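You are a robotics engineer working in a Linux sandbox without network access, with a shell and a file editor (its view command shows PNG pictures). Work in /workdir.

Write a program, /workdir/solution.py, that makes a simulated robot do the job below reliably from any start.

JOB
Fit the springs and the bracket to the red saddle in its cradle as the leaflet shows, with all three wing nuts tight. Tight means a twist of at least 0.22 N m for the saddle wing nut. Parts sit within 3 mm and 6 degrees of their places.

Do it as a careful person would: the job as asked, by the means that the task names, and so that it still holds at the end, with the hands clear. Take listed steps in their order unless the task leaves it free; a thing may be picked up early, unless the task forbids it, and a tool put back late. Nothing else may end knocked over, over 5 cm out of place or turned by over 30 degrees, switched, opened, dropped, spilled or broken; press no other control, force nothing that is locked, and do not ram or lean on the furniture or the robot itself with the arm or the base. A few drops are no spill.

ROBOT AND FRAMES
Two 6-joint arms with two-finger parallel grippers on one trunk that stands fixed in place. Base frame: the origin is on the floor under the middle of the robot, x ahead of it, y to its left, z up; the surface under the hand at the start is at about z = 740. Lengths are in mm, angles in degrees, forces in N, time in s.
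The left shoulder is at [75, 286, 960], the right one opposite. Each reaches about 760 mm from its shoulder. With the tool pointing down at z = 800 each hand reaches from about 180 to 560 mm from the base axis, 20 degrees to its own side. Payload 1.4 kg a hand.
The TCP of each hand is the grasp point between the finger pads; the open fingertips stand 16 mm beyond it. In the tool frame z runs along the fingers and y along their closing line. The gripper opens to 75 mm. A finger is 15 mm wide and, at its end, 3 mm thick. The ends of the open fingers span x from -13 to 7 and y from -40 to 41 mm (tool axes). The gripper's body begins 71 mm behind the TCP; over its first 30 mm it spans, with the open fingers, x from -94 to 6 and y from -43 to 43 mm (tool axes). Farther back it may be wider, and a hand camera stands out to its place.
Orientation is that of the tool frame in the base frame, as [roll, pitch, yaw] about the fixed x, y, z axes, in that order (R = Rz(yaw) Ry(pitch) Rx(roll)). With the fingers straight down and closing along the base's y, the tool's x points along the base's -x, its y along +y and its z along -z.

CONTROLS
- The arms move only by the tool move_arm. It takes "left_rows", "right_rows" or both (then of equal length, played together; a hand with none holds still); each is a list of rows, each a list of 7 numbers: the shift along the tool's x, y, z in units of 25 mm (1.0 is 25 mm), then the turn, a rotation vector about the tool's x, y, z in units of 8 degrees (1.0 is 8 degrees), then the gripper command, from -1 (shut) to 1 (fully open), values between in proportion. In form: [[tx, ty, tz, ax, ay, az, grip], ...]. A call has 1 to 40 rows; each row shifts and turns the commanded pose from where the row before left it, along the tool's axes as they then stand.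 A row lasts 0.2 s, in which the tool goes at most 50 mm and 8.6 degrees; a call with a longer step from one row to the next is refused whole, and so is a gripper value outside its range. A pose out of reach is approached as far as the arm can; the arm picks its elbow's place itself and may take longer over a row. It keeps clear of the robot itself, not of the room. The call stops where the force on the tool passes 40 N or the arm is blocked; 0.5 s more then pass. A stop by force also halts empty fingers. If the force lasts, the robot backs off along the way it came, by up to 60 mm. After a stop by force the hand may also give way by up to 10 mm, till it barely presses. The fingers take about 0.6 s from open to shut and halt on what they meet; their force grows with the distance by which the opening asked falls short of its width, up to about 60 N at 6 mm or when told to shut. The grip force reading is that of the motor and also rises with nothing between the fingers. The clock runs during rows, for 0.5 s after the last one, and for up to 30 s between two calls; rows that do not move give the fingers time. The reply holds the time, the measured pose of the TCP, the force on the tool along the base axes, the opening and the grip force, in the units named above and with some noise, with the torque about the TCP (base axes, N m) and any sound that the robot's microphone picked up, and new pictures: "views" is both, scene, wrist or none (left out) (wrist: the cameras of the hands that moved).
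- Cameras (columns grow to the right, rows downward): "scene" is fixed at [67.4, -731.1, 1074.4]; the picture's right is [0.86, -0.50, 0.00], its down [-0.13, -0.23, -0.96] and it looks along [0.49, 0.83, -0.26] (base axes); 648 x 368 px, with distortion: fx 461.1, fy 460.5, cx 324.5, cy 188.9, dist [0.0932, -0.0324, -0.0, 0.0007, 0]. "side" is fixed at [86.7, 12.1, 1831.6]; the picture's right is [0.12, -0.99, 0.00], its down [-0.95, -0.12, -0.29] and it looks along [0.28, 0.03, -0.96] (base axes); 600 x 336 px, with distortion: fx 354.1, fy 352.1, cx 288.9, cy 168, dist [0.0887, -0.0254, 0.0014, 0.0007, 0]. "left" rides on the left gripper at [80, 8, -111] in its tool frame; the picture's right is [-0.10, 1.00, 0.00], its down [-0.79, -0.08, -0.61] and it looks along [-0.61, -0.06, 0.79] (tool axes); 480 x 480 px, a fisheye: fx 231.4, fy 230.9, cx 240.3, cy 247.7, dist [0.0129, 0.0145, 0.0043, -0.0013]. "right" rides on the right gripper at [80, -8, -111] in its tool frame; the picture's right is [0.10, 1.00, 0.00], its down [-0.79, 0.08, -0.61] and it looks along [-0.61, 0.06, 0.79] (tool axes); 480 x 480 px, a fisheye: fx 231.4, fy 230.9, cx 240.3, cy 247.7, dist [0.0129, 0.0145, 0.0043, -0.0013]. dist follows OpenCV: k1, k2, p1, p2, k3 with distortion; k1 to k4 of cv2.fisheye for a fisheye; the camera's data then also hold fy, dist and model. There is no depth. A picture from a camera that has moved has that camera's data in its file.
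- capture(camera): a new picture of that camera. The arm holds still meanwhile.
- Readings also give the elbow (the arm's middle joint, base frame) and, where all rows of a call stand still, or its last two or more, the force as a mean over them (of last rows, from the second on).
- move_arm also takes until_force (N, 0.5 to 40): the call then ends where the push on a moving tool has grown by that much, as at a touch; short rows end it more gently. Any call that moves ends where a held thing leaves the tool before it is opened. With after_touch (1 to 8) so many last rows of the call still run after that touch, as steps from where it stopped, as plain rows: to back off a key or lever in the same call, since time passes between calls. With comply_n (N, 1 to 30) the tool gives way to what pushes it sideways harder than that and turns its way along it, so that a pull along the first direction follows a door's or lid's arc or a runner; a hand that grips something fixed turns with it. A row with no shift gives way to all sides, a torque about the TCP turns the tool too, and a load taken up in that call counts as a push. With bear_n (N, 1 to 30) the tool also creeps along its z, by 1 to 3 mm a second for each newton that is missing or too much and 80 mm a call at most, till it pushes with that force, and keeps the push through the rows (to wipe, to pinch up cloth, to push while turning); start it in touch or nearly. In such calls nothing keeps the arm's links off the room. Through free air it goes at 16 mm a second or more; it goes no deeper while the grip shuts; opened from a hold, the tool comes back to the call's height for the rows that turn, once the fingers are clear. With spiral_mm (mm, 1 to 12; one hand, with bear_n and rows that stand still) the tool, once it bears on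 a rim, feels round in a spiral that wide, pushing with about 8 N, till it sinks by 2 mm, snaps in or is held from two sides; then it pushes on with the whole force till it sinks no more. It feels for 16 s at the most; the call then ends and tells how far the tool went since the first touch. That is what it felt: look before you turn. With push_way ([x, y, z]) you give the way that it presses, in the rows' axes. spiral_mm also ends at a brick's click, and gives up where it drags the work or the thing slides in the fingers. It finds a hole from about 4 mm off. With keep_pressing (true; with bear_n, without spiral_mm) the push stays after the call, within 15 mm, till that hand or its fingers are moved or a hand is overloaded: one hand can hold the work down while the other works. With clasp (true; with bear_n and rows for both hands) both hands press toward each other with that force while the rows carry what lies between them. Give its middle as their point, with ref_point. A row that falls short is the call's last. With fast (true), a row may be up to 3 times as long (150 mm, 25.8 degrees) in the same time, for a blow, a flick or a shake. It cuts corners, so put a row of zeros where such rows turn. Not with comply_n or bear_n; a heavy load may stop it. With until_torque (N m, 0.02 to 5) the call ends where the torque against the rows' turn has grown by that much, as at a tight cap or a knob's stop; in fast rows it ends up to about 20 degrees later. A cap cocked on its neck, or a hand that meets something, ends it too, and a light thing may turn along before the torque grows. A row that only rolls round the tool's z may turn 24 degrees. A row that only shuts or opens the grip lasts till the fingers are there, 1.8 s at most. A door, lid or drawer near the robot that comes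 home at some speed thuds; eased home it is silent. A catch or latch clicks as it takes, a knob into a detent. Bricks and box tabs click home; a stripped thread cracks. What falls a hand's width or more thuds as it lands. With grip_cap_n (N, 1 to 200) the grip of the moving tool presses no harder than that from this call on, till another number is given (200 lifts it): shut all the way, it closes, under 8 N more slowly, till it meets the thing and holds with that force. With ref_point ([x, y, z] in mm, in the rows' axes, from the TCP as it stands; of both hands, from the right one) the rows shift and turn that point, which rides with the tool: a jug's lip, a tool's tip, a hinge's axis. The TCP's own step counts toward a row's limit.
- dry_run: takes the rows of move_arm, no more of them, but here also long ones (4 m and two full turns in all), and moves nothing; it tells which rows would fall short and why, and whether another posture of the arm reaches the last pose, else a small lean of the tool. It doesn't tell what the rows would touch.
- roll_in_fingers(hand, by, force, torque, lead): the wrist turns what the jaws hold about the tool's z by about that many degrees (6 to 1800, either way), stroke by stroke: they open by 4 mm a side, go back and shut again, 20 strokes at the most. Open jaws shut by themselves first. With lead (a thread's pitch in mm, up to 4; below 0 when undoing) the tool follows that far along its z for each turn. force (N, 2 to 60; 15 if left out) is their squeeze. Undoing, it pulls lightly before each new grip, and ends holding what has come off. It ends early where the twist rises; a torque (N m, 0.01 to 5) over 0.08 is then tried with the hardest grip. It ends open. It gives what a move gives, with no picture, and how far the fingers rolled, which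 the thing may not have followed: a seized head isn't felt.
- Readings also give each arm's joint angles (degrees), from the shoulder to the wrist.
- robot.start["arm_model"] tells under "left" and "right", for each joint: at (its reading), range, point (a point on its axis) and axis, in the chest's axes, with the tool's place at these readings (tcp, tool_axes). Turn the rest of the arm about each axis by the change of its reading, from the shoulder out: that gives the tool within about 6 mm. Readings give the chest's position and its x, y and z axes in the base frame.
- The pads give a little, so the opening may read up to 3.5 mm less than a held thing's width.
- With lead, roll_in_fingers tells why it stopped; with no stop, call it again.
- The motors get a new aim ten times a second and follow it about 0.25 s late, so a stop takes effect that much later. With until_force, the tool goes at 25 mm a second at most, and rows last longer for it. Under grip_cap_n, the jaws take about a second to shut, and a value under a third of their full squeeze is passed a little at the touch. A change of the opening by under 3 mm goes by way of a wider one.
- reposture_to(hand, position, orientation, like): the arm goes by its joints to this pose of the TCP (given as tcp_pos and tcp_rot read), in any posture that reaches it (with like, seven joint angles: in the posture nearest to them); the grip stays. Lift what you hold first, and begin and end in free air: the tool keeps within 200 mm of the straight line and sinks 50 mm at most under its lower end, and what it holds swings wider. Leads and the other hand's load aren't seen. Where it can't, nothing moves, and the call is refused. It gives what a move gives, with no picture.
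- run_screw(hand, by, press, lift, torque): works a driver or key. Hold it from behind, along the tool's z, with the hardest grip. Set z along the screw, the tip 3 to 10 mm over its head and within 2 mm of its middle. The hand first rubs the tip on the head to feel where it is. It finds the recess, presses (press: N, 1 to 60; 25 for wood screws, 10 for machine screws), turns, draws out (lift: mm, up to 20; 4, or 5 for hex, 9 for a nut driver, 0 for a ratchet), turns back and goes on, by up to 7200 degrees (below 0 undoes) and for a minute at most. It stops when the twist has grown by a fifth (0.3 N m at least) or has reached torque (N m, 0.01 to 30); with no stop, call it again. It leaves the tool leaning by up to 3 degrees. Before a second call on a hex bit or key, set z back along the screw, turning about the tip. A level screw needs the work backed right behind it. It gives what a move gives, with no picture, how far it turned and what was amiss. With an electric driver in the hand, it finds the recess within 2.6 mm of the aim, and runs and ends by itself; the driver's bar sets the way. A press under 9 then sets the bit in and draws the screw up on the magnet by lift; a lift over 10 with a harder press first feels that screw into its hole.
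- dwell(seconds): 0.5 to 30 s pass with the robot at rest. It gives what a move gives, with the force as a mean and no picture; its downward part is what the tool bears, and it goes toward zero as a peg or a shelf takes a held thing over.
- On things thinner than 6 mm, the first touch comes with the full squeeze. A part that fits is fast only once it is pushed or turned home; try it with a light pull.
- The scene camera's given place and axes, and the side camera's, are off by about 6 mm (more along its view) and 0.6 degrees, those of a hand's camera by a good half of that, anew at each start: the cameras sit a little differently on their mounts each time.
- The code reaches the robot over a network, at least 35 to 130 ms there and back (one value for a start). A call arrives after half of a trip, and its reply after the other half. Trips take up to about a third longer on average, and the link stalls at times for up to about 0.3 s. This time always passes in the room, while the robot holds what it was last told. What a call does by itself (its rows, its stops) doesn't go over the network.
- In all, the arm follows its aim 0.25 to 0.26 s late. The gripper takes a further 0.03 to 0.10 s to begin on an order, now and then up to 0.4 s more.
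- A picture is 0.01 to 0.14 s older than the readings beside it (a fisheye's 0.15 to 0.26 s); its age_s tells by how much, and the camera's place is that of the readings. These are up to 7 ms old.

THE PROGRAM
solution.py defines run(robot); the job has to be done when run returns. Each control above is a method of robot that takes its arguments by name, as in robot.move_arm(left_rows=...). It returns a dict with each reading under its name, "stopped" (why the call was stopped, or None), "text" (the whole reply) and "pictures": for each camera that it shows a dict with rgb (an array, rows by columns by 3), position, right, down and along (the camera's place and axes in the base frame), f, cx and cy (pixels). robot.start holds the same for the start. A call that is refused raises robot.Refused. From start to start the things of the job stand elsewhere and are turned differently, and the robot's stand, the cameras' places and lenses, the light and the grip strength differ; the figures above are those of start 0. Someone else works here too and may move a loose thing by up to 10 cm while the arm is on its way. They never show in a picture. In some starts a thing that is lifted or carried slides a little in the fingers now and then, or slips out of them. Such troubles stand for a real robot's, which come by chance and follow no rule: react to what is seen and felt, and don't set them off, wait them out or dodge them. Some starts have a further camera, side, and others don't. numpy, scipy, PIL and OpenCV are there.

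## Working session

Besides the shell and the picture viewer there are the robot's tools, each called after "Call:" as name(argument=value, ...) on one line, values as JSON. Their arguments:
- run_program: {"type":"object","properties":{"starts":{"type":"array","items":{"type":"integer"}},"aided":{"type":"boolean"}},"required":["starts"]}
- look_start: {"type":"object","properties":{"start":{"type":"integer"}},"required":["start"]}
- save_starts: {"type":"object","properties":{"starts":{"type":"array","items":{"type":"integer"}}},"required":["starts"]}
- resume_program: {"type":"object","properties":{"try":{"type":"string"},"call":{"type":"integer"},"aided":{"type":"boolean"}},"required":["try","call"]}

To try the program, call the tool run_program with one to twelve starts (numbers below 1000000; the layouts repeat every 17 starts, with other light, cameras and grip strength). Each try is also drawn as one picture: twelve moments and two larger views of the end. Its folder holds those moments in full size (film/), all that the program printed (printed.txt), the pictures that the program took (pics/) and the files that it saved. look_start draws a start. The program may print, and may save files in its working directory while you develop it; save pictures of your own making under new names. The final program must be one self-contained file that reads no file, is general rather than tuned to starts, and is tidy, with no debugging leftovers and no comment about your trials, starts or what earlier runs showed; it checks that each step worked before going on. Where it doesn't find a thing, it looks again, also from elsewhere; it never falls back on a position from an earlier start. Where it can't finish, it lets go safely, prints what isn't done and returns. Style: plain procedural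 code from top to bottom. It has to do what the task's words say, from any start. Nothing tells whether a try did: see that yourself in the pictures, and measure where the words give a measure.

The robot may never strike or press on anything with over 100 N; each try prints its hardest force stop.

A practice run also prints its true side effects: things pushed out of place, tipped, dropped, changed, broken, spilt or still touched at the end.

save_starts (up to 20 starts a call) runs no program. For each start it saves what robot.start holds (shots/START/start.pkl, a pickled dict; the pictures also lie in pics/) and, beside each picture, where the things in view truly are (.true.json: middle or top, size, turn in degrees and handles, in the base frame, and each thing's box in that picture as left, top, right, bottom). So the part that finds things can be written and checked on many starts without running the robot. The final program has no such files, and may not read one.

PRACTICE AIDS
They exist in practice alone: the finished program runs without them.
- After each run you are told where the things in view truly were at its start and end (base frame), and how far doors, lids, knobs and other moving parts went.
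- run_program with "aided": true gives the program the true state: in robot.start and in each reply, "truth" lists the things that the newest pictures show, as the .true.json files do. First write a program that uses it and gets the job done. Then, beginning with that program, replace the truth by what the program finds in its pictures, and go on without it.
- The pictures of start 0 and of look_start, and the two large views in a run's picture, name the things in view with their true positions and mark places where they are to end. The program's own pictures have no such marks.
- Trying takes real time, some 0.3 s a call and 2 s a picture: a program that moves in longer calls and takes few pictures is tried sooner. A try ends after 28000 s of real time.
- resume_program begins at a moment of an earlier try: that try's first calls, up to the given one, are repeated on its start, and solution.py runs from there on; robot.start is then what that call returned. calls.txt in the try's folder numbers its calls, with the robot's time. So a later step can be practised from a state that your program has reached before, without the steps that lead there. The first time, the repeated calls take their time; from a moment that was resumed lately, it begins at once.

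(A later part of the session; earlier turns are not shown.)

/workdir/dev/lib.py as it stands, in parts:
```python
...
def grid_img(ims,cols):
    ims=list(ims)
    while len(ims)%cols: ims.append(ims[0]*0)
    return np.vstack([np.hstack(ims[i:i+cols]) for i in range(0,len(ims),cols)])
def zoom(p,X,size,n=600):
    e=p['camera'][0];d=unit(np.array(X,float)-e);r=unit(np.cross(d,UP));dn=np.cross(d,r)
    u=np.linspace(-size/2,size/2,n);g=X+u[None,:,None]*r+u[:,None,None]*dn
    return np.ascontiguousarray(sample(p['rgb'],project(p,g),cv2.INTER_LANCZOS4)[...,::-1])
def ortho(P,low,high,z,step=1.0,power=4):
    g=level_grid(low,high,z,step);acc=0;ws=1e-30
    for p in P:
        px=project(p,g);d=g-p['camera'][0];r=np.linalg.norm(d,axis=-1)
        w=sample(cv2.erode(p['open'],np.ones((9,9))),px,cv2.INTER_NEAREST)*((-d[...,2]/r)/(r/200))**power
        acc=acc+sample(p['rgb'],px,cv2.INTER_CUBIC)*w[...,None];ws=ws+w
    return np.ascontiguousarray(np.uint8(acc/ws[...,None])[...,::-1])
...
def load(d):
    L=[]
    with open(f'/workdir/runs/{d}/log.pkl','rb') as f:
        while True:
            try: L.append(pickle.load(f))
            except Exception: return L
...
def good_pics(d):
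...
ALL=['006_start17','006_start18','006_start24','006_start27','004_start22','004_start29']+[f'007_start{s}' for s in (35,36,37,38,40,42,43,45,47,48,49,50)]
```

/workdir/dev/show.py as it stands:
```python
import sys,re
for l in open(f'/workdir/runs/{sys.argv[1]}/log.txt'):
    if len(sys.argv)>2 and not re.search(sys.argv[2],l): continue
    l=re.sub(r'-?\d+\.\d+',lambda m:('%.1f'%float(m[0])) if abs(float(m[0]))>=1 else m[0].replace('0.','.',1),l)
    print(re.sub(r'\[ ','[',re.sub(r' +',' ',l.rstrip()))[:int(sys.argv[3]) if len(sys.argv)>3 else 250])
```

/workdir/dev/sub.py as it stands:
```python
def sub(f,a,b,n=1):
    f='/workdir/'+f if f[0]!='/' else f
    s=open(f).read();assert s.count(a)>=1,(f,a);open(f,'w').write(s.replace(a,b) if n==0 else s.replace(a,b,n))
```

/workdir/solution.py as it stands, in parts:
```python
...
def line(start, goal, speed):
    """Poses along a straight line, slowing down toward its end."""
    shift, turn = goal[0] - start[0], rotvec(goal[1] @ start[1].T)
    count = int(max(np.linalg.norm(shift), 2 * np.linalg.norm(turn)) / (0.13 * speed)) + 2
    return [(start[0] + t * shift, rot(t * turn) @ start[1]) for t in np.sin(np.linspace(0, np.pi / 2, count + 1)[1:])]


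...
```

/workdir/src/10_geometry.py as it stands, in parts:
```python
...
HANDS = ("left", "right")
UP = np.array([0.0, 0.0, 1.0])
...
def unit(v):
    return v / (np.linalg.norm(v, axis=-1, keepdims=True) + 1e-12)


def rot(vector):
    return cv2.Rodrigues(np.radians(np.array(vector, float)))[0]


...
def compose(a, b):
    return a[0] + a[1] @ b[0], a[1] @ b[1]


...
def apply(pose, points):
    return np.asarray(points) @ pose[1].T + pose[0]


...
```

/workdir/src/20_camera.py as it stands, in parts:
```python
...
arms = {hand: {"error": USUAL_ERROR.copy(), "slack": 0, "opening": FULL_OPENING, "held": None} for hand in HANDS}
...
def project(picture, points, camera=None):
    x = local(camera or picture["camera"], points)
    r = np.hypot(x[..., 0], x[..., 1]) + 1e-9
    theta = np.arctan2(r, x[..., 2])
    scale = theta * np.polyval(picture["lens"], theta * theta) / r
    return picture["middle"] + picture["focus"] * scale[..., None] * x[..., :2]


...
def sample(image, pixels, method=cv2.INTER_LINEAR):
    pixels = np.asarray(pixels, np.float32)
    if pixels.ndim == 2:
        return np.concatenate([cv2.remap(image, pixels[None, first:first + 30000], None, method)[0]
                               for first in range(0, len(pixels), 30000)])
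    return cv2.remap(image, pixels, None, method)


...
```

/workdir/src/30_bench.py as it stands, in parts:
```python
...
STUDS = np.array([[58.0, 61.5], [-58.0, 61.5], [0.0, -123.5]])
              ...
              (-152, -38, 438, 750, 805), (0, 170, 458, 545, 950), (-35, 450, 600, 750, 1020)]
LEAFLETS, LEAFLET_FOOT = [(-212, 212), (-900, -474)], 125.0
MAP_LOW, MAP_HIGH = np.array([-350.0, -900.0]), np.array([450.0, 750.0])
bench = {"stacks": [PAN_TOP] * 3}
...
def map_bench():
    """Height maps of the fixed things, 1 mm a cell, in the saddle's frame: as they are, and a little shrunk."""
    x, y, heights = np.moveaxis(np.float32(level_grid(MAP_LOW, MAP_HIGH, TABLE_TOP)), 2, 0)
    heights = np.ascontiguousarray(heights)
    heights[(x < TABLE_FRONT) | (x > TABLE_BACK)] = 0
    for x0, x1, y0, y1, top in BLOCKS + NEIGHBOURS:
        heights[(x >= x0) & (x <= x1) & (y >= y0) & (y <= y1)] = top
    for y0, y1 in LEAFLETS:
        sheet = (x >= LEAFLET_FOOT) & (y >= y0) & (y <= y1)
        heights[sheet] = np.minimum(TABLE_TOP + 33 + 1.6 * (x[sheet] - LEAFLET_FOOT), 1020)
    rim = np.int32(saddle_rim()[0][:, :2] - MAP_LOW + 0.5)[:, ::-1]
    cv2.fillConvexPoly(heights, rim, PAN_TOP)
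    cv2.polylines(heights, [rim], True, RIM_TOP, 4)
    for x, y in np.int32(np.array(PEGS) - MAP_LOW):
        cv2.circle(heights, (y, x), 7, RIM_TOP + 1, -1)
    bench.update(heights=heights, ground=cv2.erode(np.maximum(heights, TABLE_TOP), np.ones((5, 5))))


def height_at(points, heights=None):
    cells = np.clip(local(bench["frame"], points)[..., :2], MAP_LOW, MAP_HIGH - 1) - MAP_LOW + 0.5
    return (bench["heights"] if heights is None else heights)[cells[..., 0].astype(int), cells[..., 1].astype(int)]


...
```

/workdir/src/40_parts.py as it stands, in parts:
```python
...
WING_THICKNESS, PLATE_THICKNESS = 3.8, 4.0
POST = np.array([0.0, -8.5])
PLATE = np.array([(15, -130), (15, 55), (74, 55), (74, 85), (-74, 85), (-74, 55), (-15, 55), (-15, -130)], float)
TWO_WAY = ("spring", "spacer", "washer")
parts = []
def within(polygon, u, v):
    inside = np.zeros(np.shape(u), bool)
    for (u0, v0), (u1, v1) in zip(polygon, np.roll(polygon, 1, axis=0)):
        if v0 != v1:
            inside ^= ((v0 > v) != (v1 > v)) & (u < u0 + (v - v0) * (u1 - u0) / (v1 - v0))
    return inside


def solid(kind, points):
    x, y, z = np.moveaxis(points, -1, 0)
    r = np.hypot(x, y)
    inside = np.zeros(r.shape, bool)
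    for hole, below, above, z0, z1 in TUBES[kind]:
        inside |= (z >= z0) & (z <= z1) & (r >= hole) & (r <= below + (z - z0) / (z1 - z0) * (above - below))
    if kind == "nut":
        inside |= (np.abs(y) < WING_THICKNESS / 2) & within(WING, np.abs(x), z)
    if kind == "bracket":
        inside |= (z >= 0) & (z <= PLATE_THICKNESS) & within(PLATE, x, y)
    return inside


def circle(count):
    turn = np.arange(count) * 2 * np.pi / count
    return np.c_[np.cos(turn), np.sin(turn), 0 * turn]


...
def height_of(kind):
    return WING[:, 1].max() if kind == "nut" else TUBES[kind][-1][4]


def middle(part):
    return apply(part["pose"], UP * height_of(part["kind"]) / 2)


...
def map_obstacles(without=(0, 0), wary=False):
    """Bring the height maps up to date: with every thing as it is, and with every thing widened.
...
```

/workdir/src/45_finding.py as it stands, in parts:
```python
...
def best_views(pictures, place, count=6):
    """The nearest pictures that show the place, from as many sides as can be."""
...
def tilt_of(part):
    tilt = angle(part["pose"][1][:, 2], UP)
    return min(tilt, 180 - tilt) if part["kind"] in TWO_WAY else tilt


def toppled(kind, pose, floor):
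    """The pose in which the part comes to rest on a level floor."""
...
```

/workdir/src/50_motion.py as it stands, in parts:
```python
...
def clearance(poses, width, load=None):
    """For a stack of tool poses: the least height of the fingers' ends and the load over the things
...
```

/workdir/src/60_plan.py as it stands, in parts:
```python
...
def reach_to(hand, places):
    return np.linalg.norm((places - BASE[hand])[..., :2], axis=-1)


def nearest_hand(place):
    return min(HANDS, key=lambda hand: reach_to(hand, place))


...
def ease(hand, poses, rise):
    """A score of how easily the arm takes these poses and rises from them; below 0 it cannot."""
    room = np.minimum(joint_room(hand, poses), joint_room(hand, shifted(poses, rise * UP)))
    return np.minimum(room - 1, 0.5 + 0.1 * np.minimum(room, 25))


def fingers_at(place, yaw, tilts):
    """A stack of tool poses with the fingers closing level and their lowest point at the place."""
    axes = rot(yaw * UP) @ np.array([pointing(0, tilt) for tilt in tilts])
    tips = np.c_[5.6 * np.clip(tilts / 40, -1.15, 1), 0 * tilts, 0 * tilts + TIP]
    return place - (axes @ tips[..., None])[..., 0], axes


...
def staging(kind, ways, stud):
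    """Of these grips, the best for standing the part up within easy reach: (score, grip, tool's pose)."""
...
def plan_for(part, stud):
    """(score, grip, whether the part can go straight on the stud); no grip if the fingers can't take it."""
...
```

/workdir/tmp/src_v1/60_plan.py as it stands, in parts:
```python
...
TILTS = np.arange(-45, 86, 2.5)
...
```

View /workdir/tmp/a.png

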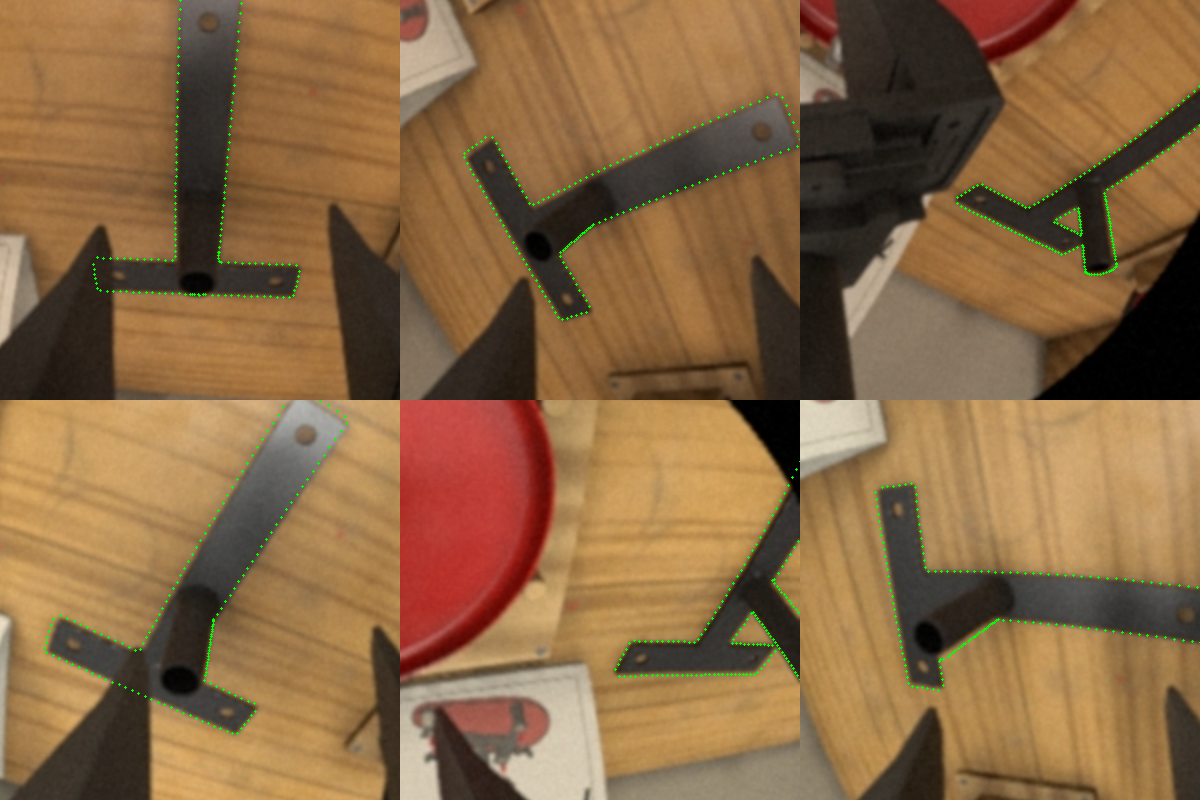

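```bash
cd /workdir && python - <<'EOF'
import sys;sys.path.insert(0,'dev')
from sub import sub
sub('src/40_parts.py','''        inside |= (z >= 0) & (z <= PLATE_THICKNESS) & within(PLATE, x, y)
''','''        holes = np.any([np.hypot(x - u, y - v) < 5 for u, v in STUDS - POST], axis=0)
        inside |= (z >= 0) & (z <= PLATE_THICKNESS) & within(PLATE, x, y) & ~holes
''')
EOF
cat > dev/t_plan.py <<'EOF'
import sys;sys.path.insert(0,'dev')
from lib import *
A=sys.argv[1:]
STEPS=[('pad',0),('pad',1),('pad',2),('spring',0),('spring',1),('spacer',2),('cup',0),('cup',1),('bracket',0)]+[(k,s) for k in('washer','nut') for s in range(3)]
for d in (ALL[int(A[0])::2] if A[0] in '01' else A):
    c=pickle.load(open(f'tmp/good_{d}.pkl','rb'));bench.update(frame=c['frame'],saddle=c['saddle']);map_bench()
    for h in HANDS: arms[h]['error']=c['error'][h]
    parts[:]=pickle.load(open(f'tmp/parts_{d}.pkl','rb'));t0=time.time();out=[];n=0
    for kind,stud in STEPS:
        C=[p for p in parts if p['kind']==kind and 'stud' not in p]
        if not C: out.append(kind+':NONE');continue
        plans=[(*plan_for(p,stud),p) for p in C];n+=len(C)
        s,g,direct,p=max(plans,key=lambda x:x[0]);o='%s%d:'%(kind[:3],stud)
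        for k in range(3):
            if g is None: o+='RAKE(r%.0f)'%reach_to(nearest_hand(p['pose'][0]),p['pose'][0]);break
            o+='%s%.0f/%.0f'%(g['hand'][0],np.degrees(np.arcsin(-g['tool'][1][2,0])),g['score'])
            if direct: o+='=%.0f'%s;break
            map_obstacles(p['pose'][0]);sc,_,pose=staging(kind,[g],stud)
            pose=compose(pose,g['hold']);tl=tilt_of(dict(p,pose=pose));o+='>' if tl<1 else '>(t%.0f)'%tl
            if kind in TWO_WAY and pose[1][2,2]<0: pose=compose(pose,(height_of(kind)*UP,rot([180,0,0])))
            p['pose']=toppled(kind,pose,height_at(pose[0]));p['staged']=tl<STEADY[kind]
            s,g,direct=plan_for(p,stud);n+=1
        out.append(o)
        p['stud']=stud;p['pose']=compose(bench['saddle'],(np.r_[POST if kind=='bracket' else STUDS[stud],SEATS[kind]],np.eye(3)))
    print(int(d.split('start')[1])%17,'%.1fs/plan'%((time.time()-t0)/n),' '.join(out),flush=True)
EOF
export OMP_NUM_THREADS=1 OPENBLAS_NUM_THREADS=1; timeout 550 python dev/t_plan.py 0 > tmp/f0.txt 2>&1 & timeout 550 python dev/t_plan.py 1 > tmp/f1.txt 2>&1; wait; cut -c1-400 tmp/f0.txt tmp/f1.txt
```

```text
0 1.5s/plan pad0:l12/10=14 pad1:l5/10=15 pad2:r38/9>(t15)l5/10=14 spr0:r5/10>l12/10=15 spr1:r58/6>l7/10=15 spa2:r7/10>l12/10=15 cup0:l23/10=13 cup1:r48/7=8 bra0:l18/10=14 was0:r5/10>(t3)l3/7=10 was1:r0/7>l5/7=12 was2:r0/7>l0/7=10 nut0:l25/10=13 nut1:r5/10>l5/10=15 nut2:r28/10=13
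7 1.4s/plan pad0:l5/10=15 pad1:r5/10>l5/10=15 pad2:r28/9=12 spr0:r5/10>l7/10=15 spr1:r45/6>(t3)l5/10=15 spa2:r50/9=10 cup0:l5/10=15 cup1:l15/10=14 bra0:l10/10=15 was0:l5/7=12 was1:l5/7=12 was2:l10/6=10 nut0:l20/10=14 nut1:l5/10>l5/10=15 nut2:r23/10=13
5 1.3s/plan pad0:l5/10=15 pad1:l5/10=15 pad2:r35/8=11 spr0:l23/10=13 spr1:l32/7>l5/10=15 spa2:r5/10>l7/10=15 cup0:l30/9=13 cup1:l32/9=12 bra0:l12/10=15 was0:l0/6=11 was1:l0/5=10 was2:r-2/10>(t3)l0/7=11 nut0:l5/10=15 nut1:r23/10>l5/10=15 nut2:r43/9>l7/10=15
1 1.8s/plan pad0:l15/10=14 pad1:l5/10=15 pad2:l28/9>l18/9=13 spr0:l35/9=12 spr1:r53/7=8 spa2:r23/10>r25/10=13 cup0:r5/10>l28/10=13 cup1:r43/8=10 bra0:l20/10=14 was0:l-2/5=8 was1:r42/5=7 was2:r32/5=8 nut0:l7/9>(t1)l15/10=14 nut1:r5/10>l35/9=12 nut2:r53/6>r28/10=13
3 1.2s/plan pad0:l5/10=15 pad1:l25/9=12 pad2:r32/9>(t14)r20/9=13 spr0:r12/10>l23/10=13 spr1:l43/5>l5/10=15 spa2:r22/10=13 cup0:r5/10>l30/9=13 cup1:r50/2=4 bra0:l12/10=14 was0:l5/7=11 was1:r-7/10>(t14)l5/7=12 was2:l10/5>(t3)l5/7=11 nut0:r5/10>l7/10=15 nut1:r12/10>l5/10=15 nut2:l5/8>(t71)l0/10>(t66)l-40/3>(t26)
6 1.3s/plan pad0:r5/10>l5/10=15 pad1:r5/10>l5/10=15 pad2:r45/7=9 spr0:l32/9=12 spr1:l35/9=12 spa2:r22/10=13 cup0:l5/10=15 cup1:r32/9>l5/10=15 bra0:l12/10=15 was0:l5/6=11 was1:r5/10>(t23)l5/7=12 was2:r-2/6=9 nut0:l5/10=15 nut1:l10/10>l5/10=15 nut2:r53/5>l5/10=15
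9 1.6s/plan pad0:r5/10>l20/9=13 pad1:r38/8=11 pad2:r20/9=13 spr0:l40/9=11 spr1:r38/9=11 spa2:r5/10>r20/10=14 cup0:r5/10>l20/10=14 cup1:l38/6>l5/10=15 bra0:l18/10=14 was0:l0/6=10 was1:l32/5=8 was2:r0/7=9 nut0:l7/10=15 nut1:l5/10=15 nut2:r53/1>l12/10=15
13 1.4s/plan pad0:l18/9=13 pad1:l43/8>l5/10=15 pad2:r48/5=7 spr0:r18/10>l30/9=13 spr1:r53/7=9 spa2:r25/10=13 cup0:l20/10=14 cup1:l5/10=15 bra0:l25/10=13 was0:l32/5=8 was1:l-2/4=9 was2:r32/5=8 nut0:l23/10=13 nut1:r5/10>l23/10=13 nut2:r28/10=13
15 1.3s/plan pad0:l5/10=15 pad1:l28/9=12 pad2:RAKE(r672) spr0:l40/9=11 spr1:l23/10>l5/10=15 spa2:r25/10=13 cup0:r5/10>l28/10=13 cup1:r48/7=9 bra0:l7/9=13 was0:l5/7=12 was1:l0/6=10 was2:l-5/4=8 nut0:l12/10=15 nut1:l5/10>l5/10=15 nut2:r25/10=13
1 1.7s/plan pad0:l15/10=14 pad1:l5/10=15 pad2:l30/9>l18/9=13 spr0:l35/9=12 spr1:r53/7=8 spa2:r20/10>(t1)r25/10=13 cup0:r5/10>l27/10=13 cup1:r43/8=10 bra0:l20/10=14 was0:l-2/5=8 was1:r42/5=7 was2:r32/5=8 nut0:l28/9>l15/10=14 nut1:r5/10>l35/9=12 nut2:r53/6>r28/10=13
10 1.6s/plan pad0:l5/10=15 pad1:l5/10>l5/10=15 pad:NONE spr0:r40/9>l5/10=15 spr1:r48/9=10 spa2:r18/10=14 cup0:l15/10=14 cup1:l5/9=14 bra0:l5/10=15 was0:l5/7=12 was1:l0/7=11 was2:l5/10>(t18)l5/7=12 nut0:l5/10=15 nut1:l7/10=15 nut2:r15/10=13
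12 1.3s/plan pad0:r43/8=10 pad1:r23/9=12 pad2:RAKE(r726) spr0:r43/9=11 spring:NONE spa2:r12/10=15 cup0:l20/10=14 cup1:r23/10=13 bra0:l28/10=13 was0:r38/5>l-5/6=8 was1:r32/5=8 was2:r0/7>r0/7=11 nut0:l5/10>l23/10=13 nut1:r28/10=13 nut2:r40/9=11
2 1.8s/plan pad0:l20/9=13 pad1:r30/9=12 pad2:r12/10=14 spr0:l40/9>l20/10=14 spr1:r32/9=12 spa2:r43/9=11 cup0:l20/10=14 cup1:r5/10>l23/10=13 bra0:l23/10>l25/10=13 was0:l50/3=4 was1:r32/5=8 was2:r0/7=10 nut0:l28/10=13 nut1:r32/9=11 nut2:r60/4>(t13)r12/10=15
4 1.5s/plan pad0:l5/10=14 pad1:l43/8=10 pad2:r40/8=10 spr0:r5/10>l12/10=15 spr1:r48/9=10 spa2:r23/10=13 cup0:l12/10=15 cup1:l35/9=12 bra0:l15/10=13 was0:l32/5=8 was1:l-2/4=9 was2:r-2/6=9 nut0:r5/9>l10/10=15 nut1:r5/10>l5/10=15 nut2:r23/10=13
8 1.2s/plan pad0:l5/10=15 pad1:l32/8=11 pad2:RAKE(r708) spr0:r5/10>l7/10=15 spr1:r48/7=9 spa2:r40/9>l10/10=15 cup0:l5/10=15 cup1:l25/10=13 bra0:l20/10=14 was0:l5/7=11 was1:l0/5=9 was2:r0/7>l5/7=11 nut0:r3/10>l7/10=15 nut1:r15/10>l5/10=15 nut2:r55/-2>(t19)l7/10=15
11 1.4s/plan pad0:l35/8=11 pad1:r45/8=9 pad2:RAKE(r575) spr0:r-40/7>l10/10=15 spr1:r55/4>(t11)l10/10=15 spa2:r23/10=13 cup0:r5/10>l18/10=14 cup1:r43/8=10 bra0:l15/10=14 was0:l0/6=10 was1:l32/5=8 was2:r0/7=9 nut0:l5/10>l7/10=15 nut1:r5/10>l5/10=15 nut2:r-13/9>l7/10=15
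14 1.3s/plan pad0:l5/10=15 pad1:l23/9=13 pad2:r45/7=9 spr0:l40/9=11 spr1:r50/8=9 spa2:l25/10=13 cup0:l32/9=12 cup1:r12/10>l20/10=14 bra0:l7/10=15 was0:l5/7=12 was1:l5/7=12 was2:l5/10>(t20)l5/7=12 nut0:l5/10=15 nut1:l10/10=15 nut2:l5/10>l5/10=15
16 1.5s/plan pad0:l5/10=15 pad1:l32/8=11 pad2:r25/9=12 spr0:r50/9=10 spr1:r58/6=7 spa2:l20/10>l12/10=15 cup0:l23/10=13 cup1:r32/9=12 bra0:l7/10=13 was0:l28/8>(t10)l5/7=11 was1:l32/5=8 was2:r0/7=10 nut0:l7/10=15 nut1:l0/9=13 nut2:r12/10=15
```

```bash
cd /workdir && rm -f tmp/a.png && cat > tmp/t.py <<'EOF'
import sys;sys.path.insert(0,'dev')
from lib import *
ims=[]
for d,X in (('007_start45',[555,3,760]),('007_start37',[378,1,749]),('007_start42',None)):
    P=good_pics(d);F=pickle.load(open(f'tmp/parts_{d}.pkl','rb'))
    if X is None: X=[middle(p) for p in F if p['kind']=='nut' and tilt_of(p)>60][0]
    X=np.array(X,float)
    print([(p['kind'],middle(p).round(),round(tilt_of(p)),round(p['support'],2)) for p in F if np.linalg.norm(middle(p)-X)<70 or p['kind']=='pad'],bench['frame'][0])
    for p in best_views(P,X,4): ims.append(zoom(p,X,130,300))
cv2.imwrite('tmp/a.png',grid_img(ims,4))
EOF
python tmp/t.py
```

```text
[('pad', array([553., -82., 755.]), 0, np.float64(0.75)), ('pad', array([ 717., -176.,  746.]), 0, np.float64(0.56)), ('pad', array([ 633., -257.,  746.]), 0, np.float64(0.65)), ('spring', array([557.,   4., 761.]), 67, np.float64(0.44))] [463.26 190.24   0.  ]
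[('pad', array([ 485., -103.,  756.]), 0, np.float64(0.76)), ('pad', array([441.,  -6., 747.]), 0, np.float64(0.52)), ('pad', array([ 644., -145.,  752.]), 29, np.float64(0.61)), ('nut', array([377.,   0., 747.]), 119, np.float64(0.39))] [464.27 190.42   0.  ]
[('pad', array([552., -79., 755.]), 0, np.float64(0.71)), ('pad', array([313.,  12., 747.]), 0, np.float64(0.74)), ('pad', array([734., -83., 746.]), 0, np.float64(0.49)), ('nut', array([ 293., -227.,  748.]), 119, np.float64(0.68))] [464.72 190.54   0.  ]
```

View /workdir/tmp/a.png

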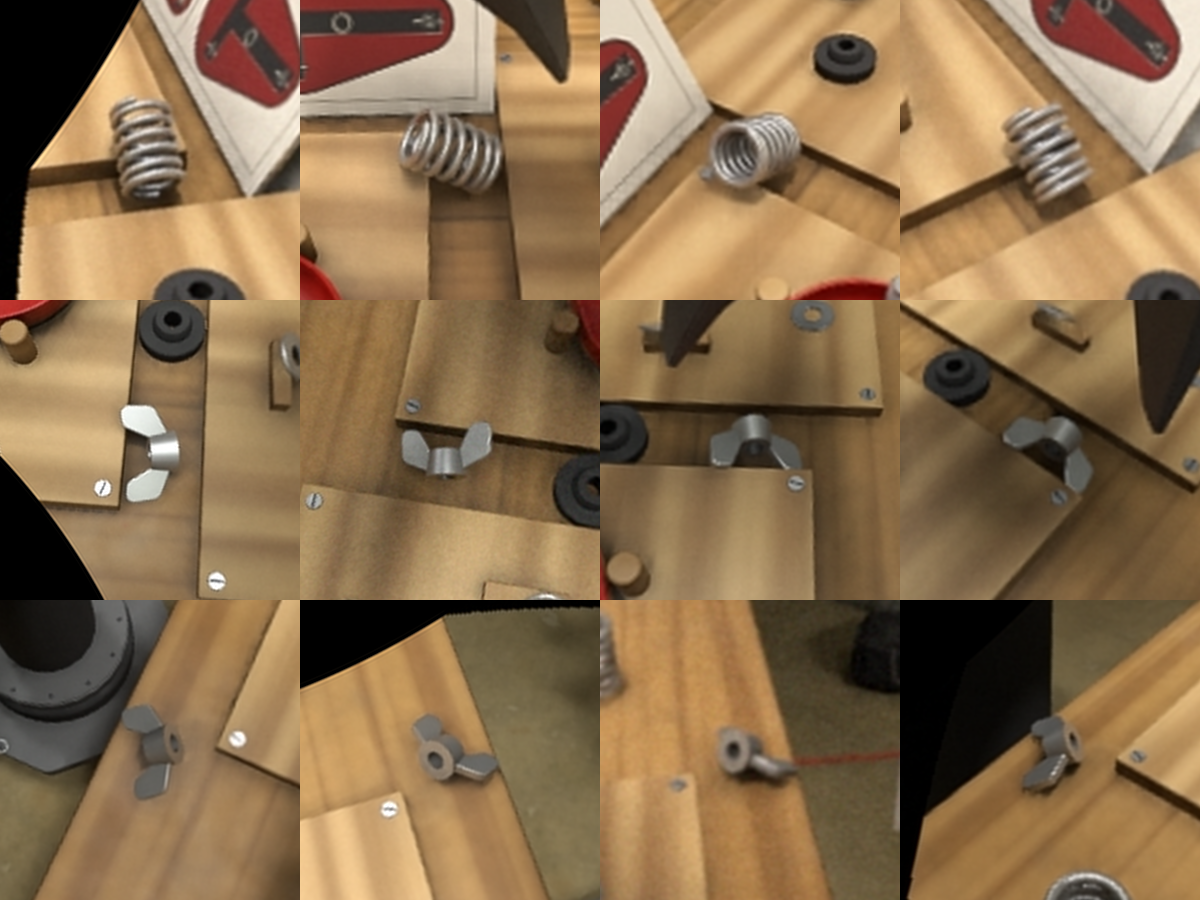

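```bash
cd /workdir && rm -f tmp/a.png && cat > tmp/t.py <<'EOF'
import sys;sys.path.insert(0,'dev')
from lib import *
d='007_start45'
P=good_pics(d);parts[:]=pickle.load(open(f'tmp/parts_{d}.pkl','rb'))
p=[p for p in parts if abs(p['pose'][0][0]-633)<3][0]
map_obstacles(p['pose'][0])
for yaw in range(-80,30,10):
    poses=fingers_at(p['pose'][0],yaw,TILTS);e,r=clearance(poses,46);j=ease('right',poses,35)
    print(yaw,' '.join('%d:%.0f/%.0f'%(t,a,b) for t,a,b,c in list(zip(TILTS,e,r,j))[::2] if c>0))
X=middle(p)
cv2.imwrite('tmp/a.png',grid_img([zoom(q,X,300,400) for q in best_views(P,X,3)],3))
EOF
python tmp/t.py
```

```text
-80 
-70 
-60 30:-55/-76 35:-41/-37 40:-0/-29 45:-0/-33 50:-0/-46 55:-0/-58 60:-0/-70 65:-0/-82 70:-0/-97 75:-0/-110
-50 25:-77/-93 30:-75/-55 35:-68/-45 40:-55/-37 45:-26/-28 50:-0/-40 55:-0/-51 60:-0/-62 65:-0/-82 70:-0/-94 75:-0/-105
-40 20:-89/-108 25:-88/-79 30:-87/-61 35:-87/-51 40:-84/-43 45:-84/-33 50:-81/-17 55:-0/-16 60:-0/-29 65:-0/-42 70:-0/-54 75:-2/-67
-30 20:-97/-103 25:-96/-79 30:-95/-69 35:-94/-61 40:-92/-50 45:-90/-41 50:-89/-28 55:-87/-16 60:-85/-29 65:-83/-42 70:-0/-54 75:-2/-67
-20 20:-103/-99 25:-104/-87 30:-104/-77 35:-103/-67 40:-102/-58 45:-98/-47 50:-96/-38 55:-95/-35 60:-94/-48 65:-93/-61 70:-92/-73 75:-92/-84
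-10 20:-111/-104 25:-110/-93 30:-111/-83 35:-110/-73 40:-108/-64 45:-106/-54 50:-104/-46 55:-102/-35 60:-102/-48 65:-102/-61 70:-102/-73 75:-102/-86
0 20:-119/-110 25:-118/-101 30:-117/-91 35:-116/-81 40:-115/-72 45:-114/-62 50:-112/-54 55:-110/-45 60:-108/-48 65:-108/-61 70:-108/-73 75:-108/-86
10 20:-121/-123 25:-120/-111 30:-118/-101 35:-117/-93 40:-118/-83 45:-117/-73 50:-116/-63 55:-116/-66 60:-116/-80 65:-116/-94 70:-116/-109 75:-116/-86
20 20:-119/-131 25:-120/-119 30:-122/-110 35:-118/-101 40:-119/-91 45:-117/-83 50:-117/-75 55:-116/-66 60:-116/-80 65:-116/-94 70:-117/-67 75:-117/-79
```

View /workdir/tmp/a.png

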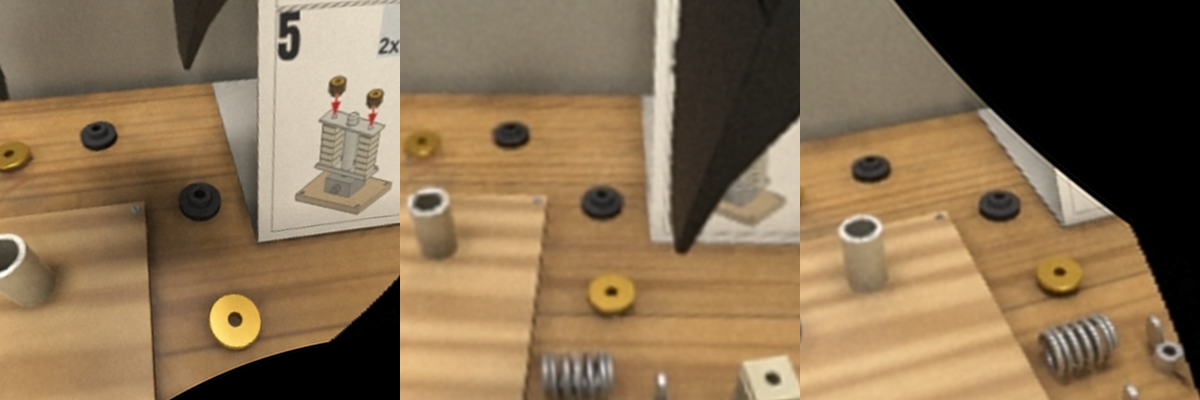

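```bash
cd /workdir && rm -f tmp/a.png && cat > tmp/t.py <<'EOF'
import sys;sys.path.insert(0,'dev')
from lib import *
ims=[]
for d in ('007_start45','007_start35','007_start43'):
    P=good_pics(d)
    print({t['name']:((np.array(t['centre'])-bench['frame'][0]).round(),t['size'],t['yaw'],t['tilt']) for p in P for t in p['truth'] if 'leaf' in t['name'] or 'card' in t['name']})
    for c in ([140,-474],[140,-212]):
        X=apply(bench['frame'],[*c,740]);V=sorted(P,key=lambda p:np.linalg.norm(p['camera'][0]-X))[:5]
        im=ortho(V,X[:2]-50,X[:2]+50,740,1/3)[:300,:300].copy()
        for k in range(0,300,30): cv2.line(im,(k,147),(k,153),(0,255,0));cv2.line(im,(147,k),(153,k),(0,255,0))
        ims.append(im[::-1,::-1])
    for y,sg in ((-479,1),(-208,-1)):
        X=apply(bench['frame'],[200,y,850]);V=max(P,key=lambda p:sg*unit(p['camera'][0]-X)[1]*sample(p['open'],project(p,X+60*circle(12)[:,[0,2,1]])).mean()/np.linalg.norm(p['camera'][0]-X))
        g=apply(bench['frame'],[[(x,y,z) for x in range(50,350)] for z in range(1040,740,-1)])
        im=np.ascontiguousarray(sample(V['rgb'],project(V,g))[...,::-1])
        cv2.line(im,(75,300-33),(75+154,300-33-247),(0,255,0));ims.append(im)
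cv2.imwrite('tmp/a.png',grid_img(ims,4))
EOF
python tmp/t.py
```

```text
{}
{'leaflet': (array([224.,  -3., 873.]), [420.0, 193.0, 265.0], -90.0, 0)}
{'leaflet': (array([229.,  -1., 873.]), [420.0, 193.0, 265.0], -90.0, 0)}
```

View /workdir/tmp/a.png

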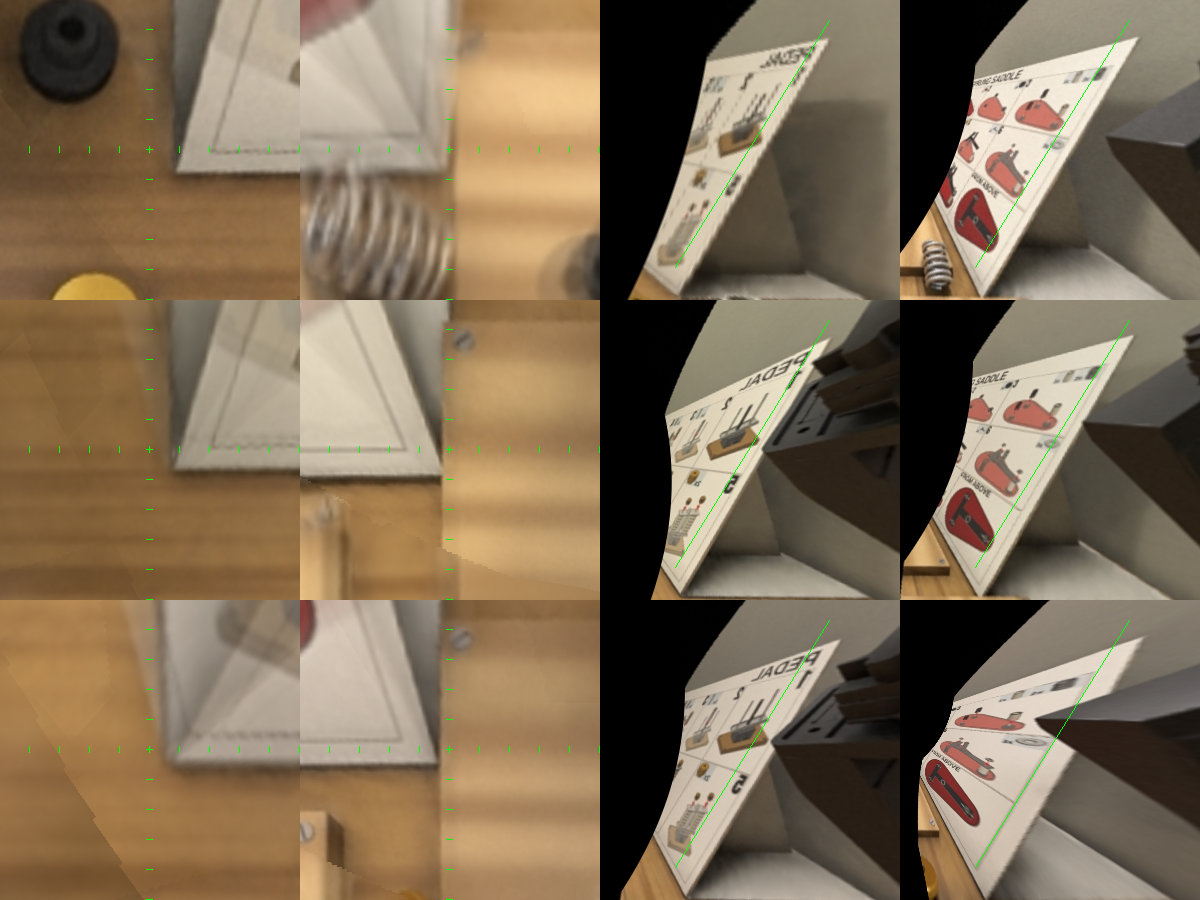

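```bash
cd /workdir && python - <<'EOF'
import sys;sys.path.insert(0,'dev')
from sub import sub
sub('src/30_bench.py','[(-212, 212), (-900, -474)], 125.0','[(-211, 211), (-900, -481)], 128.0')
sub('src/30_bench.py','TABLE_TOP + 33 + 1.6 * (x[sheet] - LEAFLET_FOOT), 1020','TABLE_TOP + 4 + 1.72 * (x[sheet] - LEAFLET_FOOT), 1010')
EOF
python dev/show.py 011_start58 'TRIAL nut|turn|pull|back|off' 150 | head -30; for s in 51 52 55 58 60 63; do python dev/show.py 011_start$s 'take' 80 | cut -d']' -f2- | tr '\n' ';'; echo; done
```

```text
[351 585] TRIAL nut sg -1 th 0 press 3.5 side 3.5 o -1
[354 590] turn [-.16 -2.4 2.4] tilt [.1 .45 -34.7] F [.19 -.83 5.9 ] Tz .00 w 15.2 35
[355 592] pull [-.39 -1.8 5.8] tilt [-.21 .26 -35.1] F [.06 -.31 -.5 ] Tz .00 w 15.2
[357 595] back [.59 .32 1.7] tilt [-.19 1.0 -2.8] F [-.56 -.43 -.9 ] Tz -.27 w 15.5
[358 596] off [1.3 -.35 2.4] tilt [-.33 .31 2.5] F [-.14 -.28 -.5 ] Tz -.04 w 15.2
[359 597] off [1.3 -1.0 6.5] tilt [-.28 .08 8.0] F [-.24 -.98 -.4 ] Tz -.01 w 15.2
[361 599] TRIAL nut sg 1 th 0 press 1.5 side 3.5 o 1
[367 606] turn [-1.8 -.56 .53] tilt [.07 -.1 -34.7] F [-.57 -.28 5.6 ] Tz .06 w 15.2 35
[368 607] pull [-1.8 -.38 1.3] tilt [.17 -.07 -34.9] F [-.24 .27 -5. ] Tz .06 w 15.2
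[370 610] back [-2.5 .89 1. ] tilt [.14 .39 -.32] F [-.27 -.24 1.5 ] Tz -.03 w 15.2
[371 612] off [-2.7 .87 5.0] tilt [.14 .1 4.2] F [1.1 -.55 0. ] Tz .02 w 15.2
[373 613] TRIAL nut sg -1 th 0 press 1.5 side 3.5 o 0
[376 618] turn [1.6 -.73 .21] tilt [-.16 .01 -34.1] F [-.68 -1.2 6.6 ] Tz .04 w 15.2 35
[377 619] pull [1.6 -1.0 1.1] tilt [-.35 0. -34.8 ] F [-.31 -.06 -3.2 ] Tz .03 w 15.2
[379 622] back [2.0 .37 .54] tilt [-.32 .4 -.99] F [-1.9 .07 .7 ] Tz -.04 w 15.2
[380 624] off [2.5 1.4 4.2] tilt [-.04 .2 3.8 ] F [-.73 -2.3 .3 ] Tz .00 w 15.2
[381 625] off [3.0 -.29 4.5] tilt [-.08 .11 7.9 ] F [-.54 -.23 .3 ] Tz -.03 w 15.2
[383 626] TRIAL nut sg 1 th 0 press 3.5 side 1.5 o -1
[387 632] turn [-2.5 -2.2 .91] tilt [.08 -.16 -39.3] F [.85 .42 4.7 ] Tz .07 w 15.2 40
[388 633] pull [-2.0 -1.9 2. ] tilt [.26 .02 -39.7 ] F [.11 -.09 -3.9 ] Tz .08 w 15.2
[390 636] back [-2.9 -.77 1.4] tilt [-.04 .33 -.84] F [-1.0 .16 .1 ] Tz -.02 w 15.2
[391 638] off [-3.4 -.32 4.0] tilt [-.02 .13 4.1] F [.15 -1.8 -.4 ] Tz -.02 w 15.2
[392 639] off [-3.6 -1.4 5.0] tilt [.1 -.06 7.8] F [-1.2 -.58 1. ] Tz .00 w 15.2
[394 640] TRIAL nut sg -1 th 0 press 3.5 side 3.5 o 2
[398 646] turn [1.8 1.7 1.7] tilt [-.49 .23 -39.9] F [.34 -.45 6.3 ] Tz .04 w 15.2 40
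[399 647] pull [.71 1.1 2.9] tilt [-.39 0. -40.0] F [-.48 .88 -.9 ] Tz .00 w 15.2
[401 650] back [.15 5.0 2.7] tilt [.53 .61 -.09] F [-.86 -1.1 1.2 ] Tz -.01 w 15.2
[402 651] off [1.3 .88 4.2] tilt [-.34 .16 4.0] F [-.85 -.99 0. ] Tz -.02 w 15.2
[403 653] off [1.6 1.6 5.3] tilt [-.29 .08 8.1] F [-.35 -1.1 -.8 ] Tz -.04 w 15.2
[404 654] off [2.0 1.8 5.7 ] tilt [-.2 .1 12.0] F [-.94 -2.4 -.6 ] Tz -.03 w 15.2
 take pad [.23 1.2 -0. ] .88; take pad [.13 .33 -0. ] .84; take cup [-.32 .81 0. ] .66; take cup [.01 -.08 0. ] .56; take washer [.27 .25 -0. ] .86; take washer [-.54 -.21 -0. ] .83; take nut [-0. .03 0. ] .67; take nut [.06 -.41 0. ] .61;
 take pad [.02 -.42 -0. ] .77; take pad [-.1 -.65 -0. ] .74; take washer [.12 -.47 -0. ] .63; take washer [-.55 -.24 -0. ] .72;
 take pad [.93 -.98 -0. ] .91; take pad [.09 -.71 0. ] .74; take cup [1.6 .38 -0. ] .63; take cup [.1 -.56 -0. ] .61; take washer [.73 -.07 -0. ] .78; take washer [-.94 .05 -0. ] .73;
 take pad [.11 .51 -0. ] .86; take pad [.05 -.14 -0. ] .80; take cup [1.4 -.74 -0. ] .78; take cup [.26 -.77 -0. ] .84; take washer [-.52 .78 0. ] .69; take washer [.55 -.36 0. ] .60; take nut [-1.3 -.28 0. ] .39; take nut [-.77 -.28 0. ] .30;
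 take pad [2. -.18 -0. ] .86; take pad [.57 -.01 -0. ] .90; take cup [.31 -.81 -0. ] .72; take cup [.24 -.58 -0. ] .65; take washer [.04 2.2 0. ] .70; take washer [-.2 .05 -0. ] .05; take nut [.5 2.1 0. ] .72; take nut [.13 .6 0. ] .66;
 take pad [.51 -1.1 -0. ] .84; take pad [.2 -.21 -0. ] .77; take cup [.25 .05 0. ] .59; take cup [-.13 -.08 0. ] .68; take washer [-.47 -.38 -0. ] .70; take washer [.22 -.05 -0. ] .59; take nut [-.12 -.87 0. ] .62; take nut [.53 -.63 0. ] .62;
```

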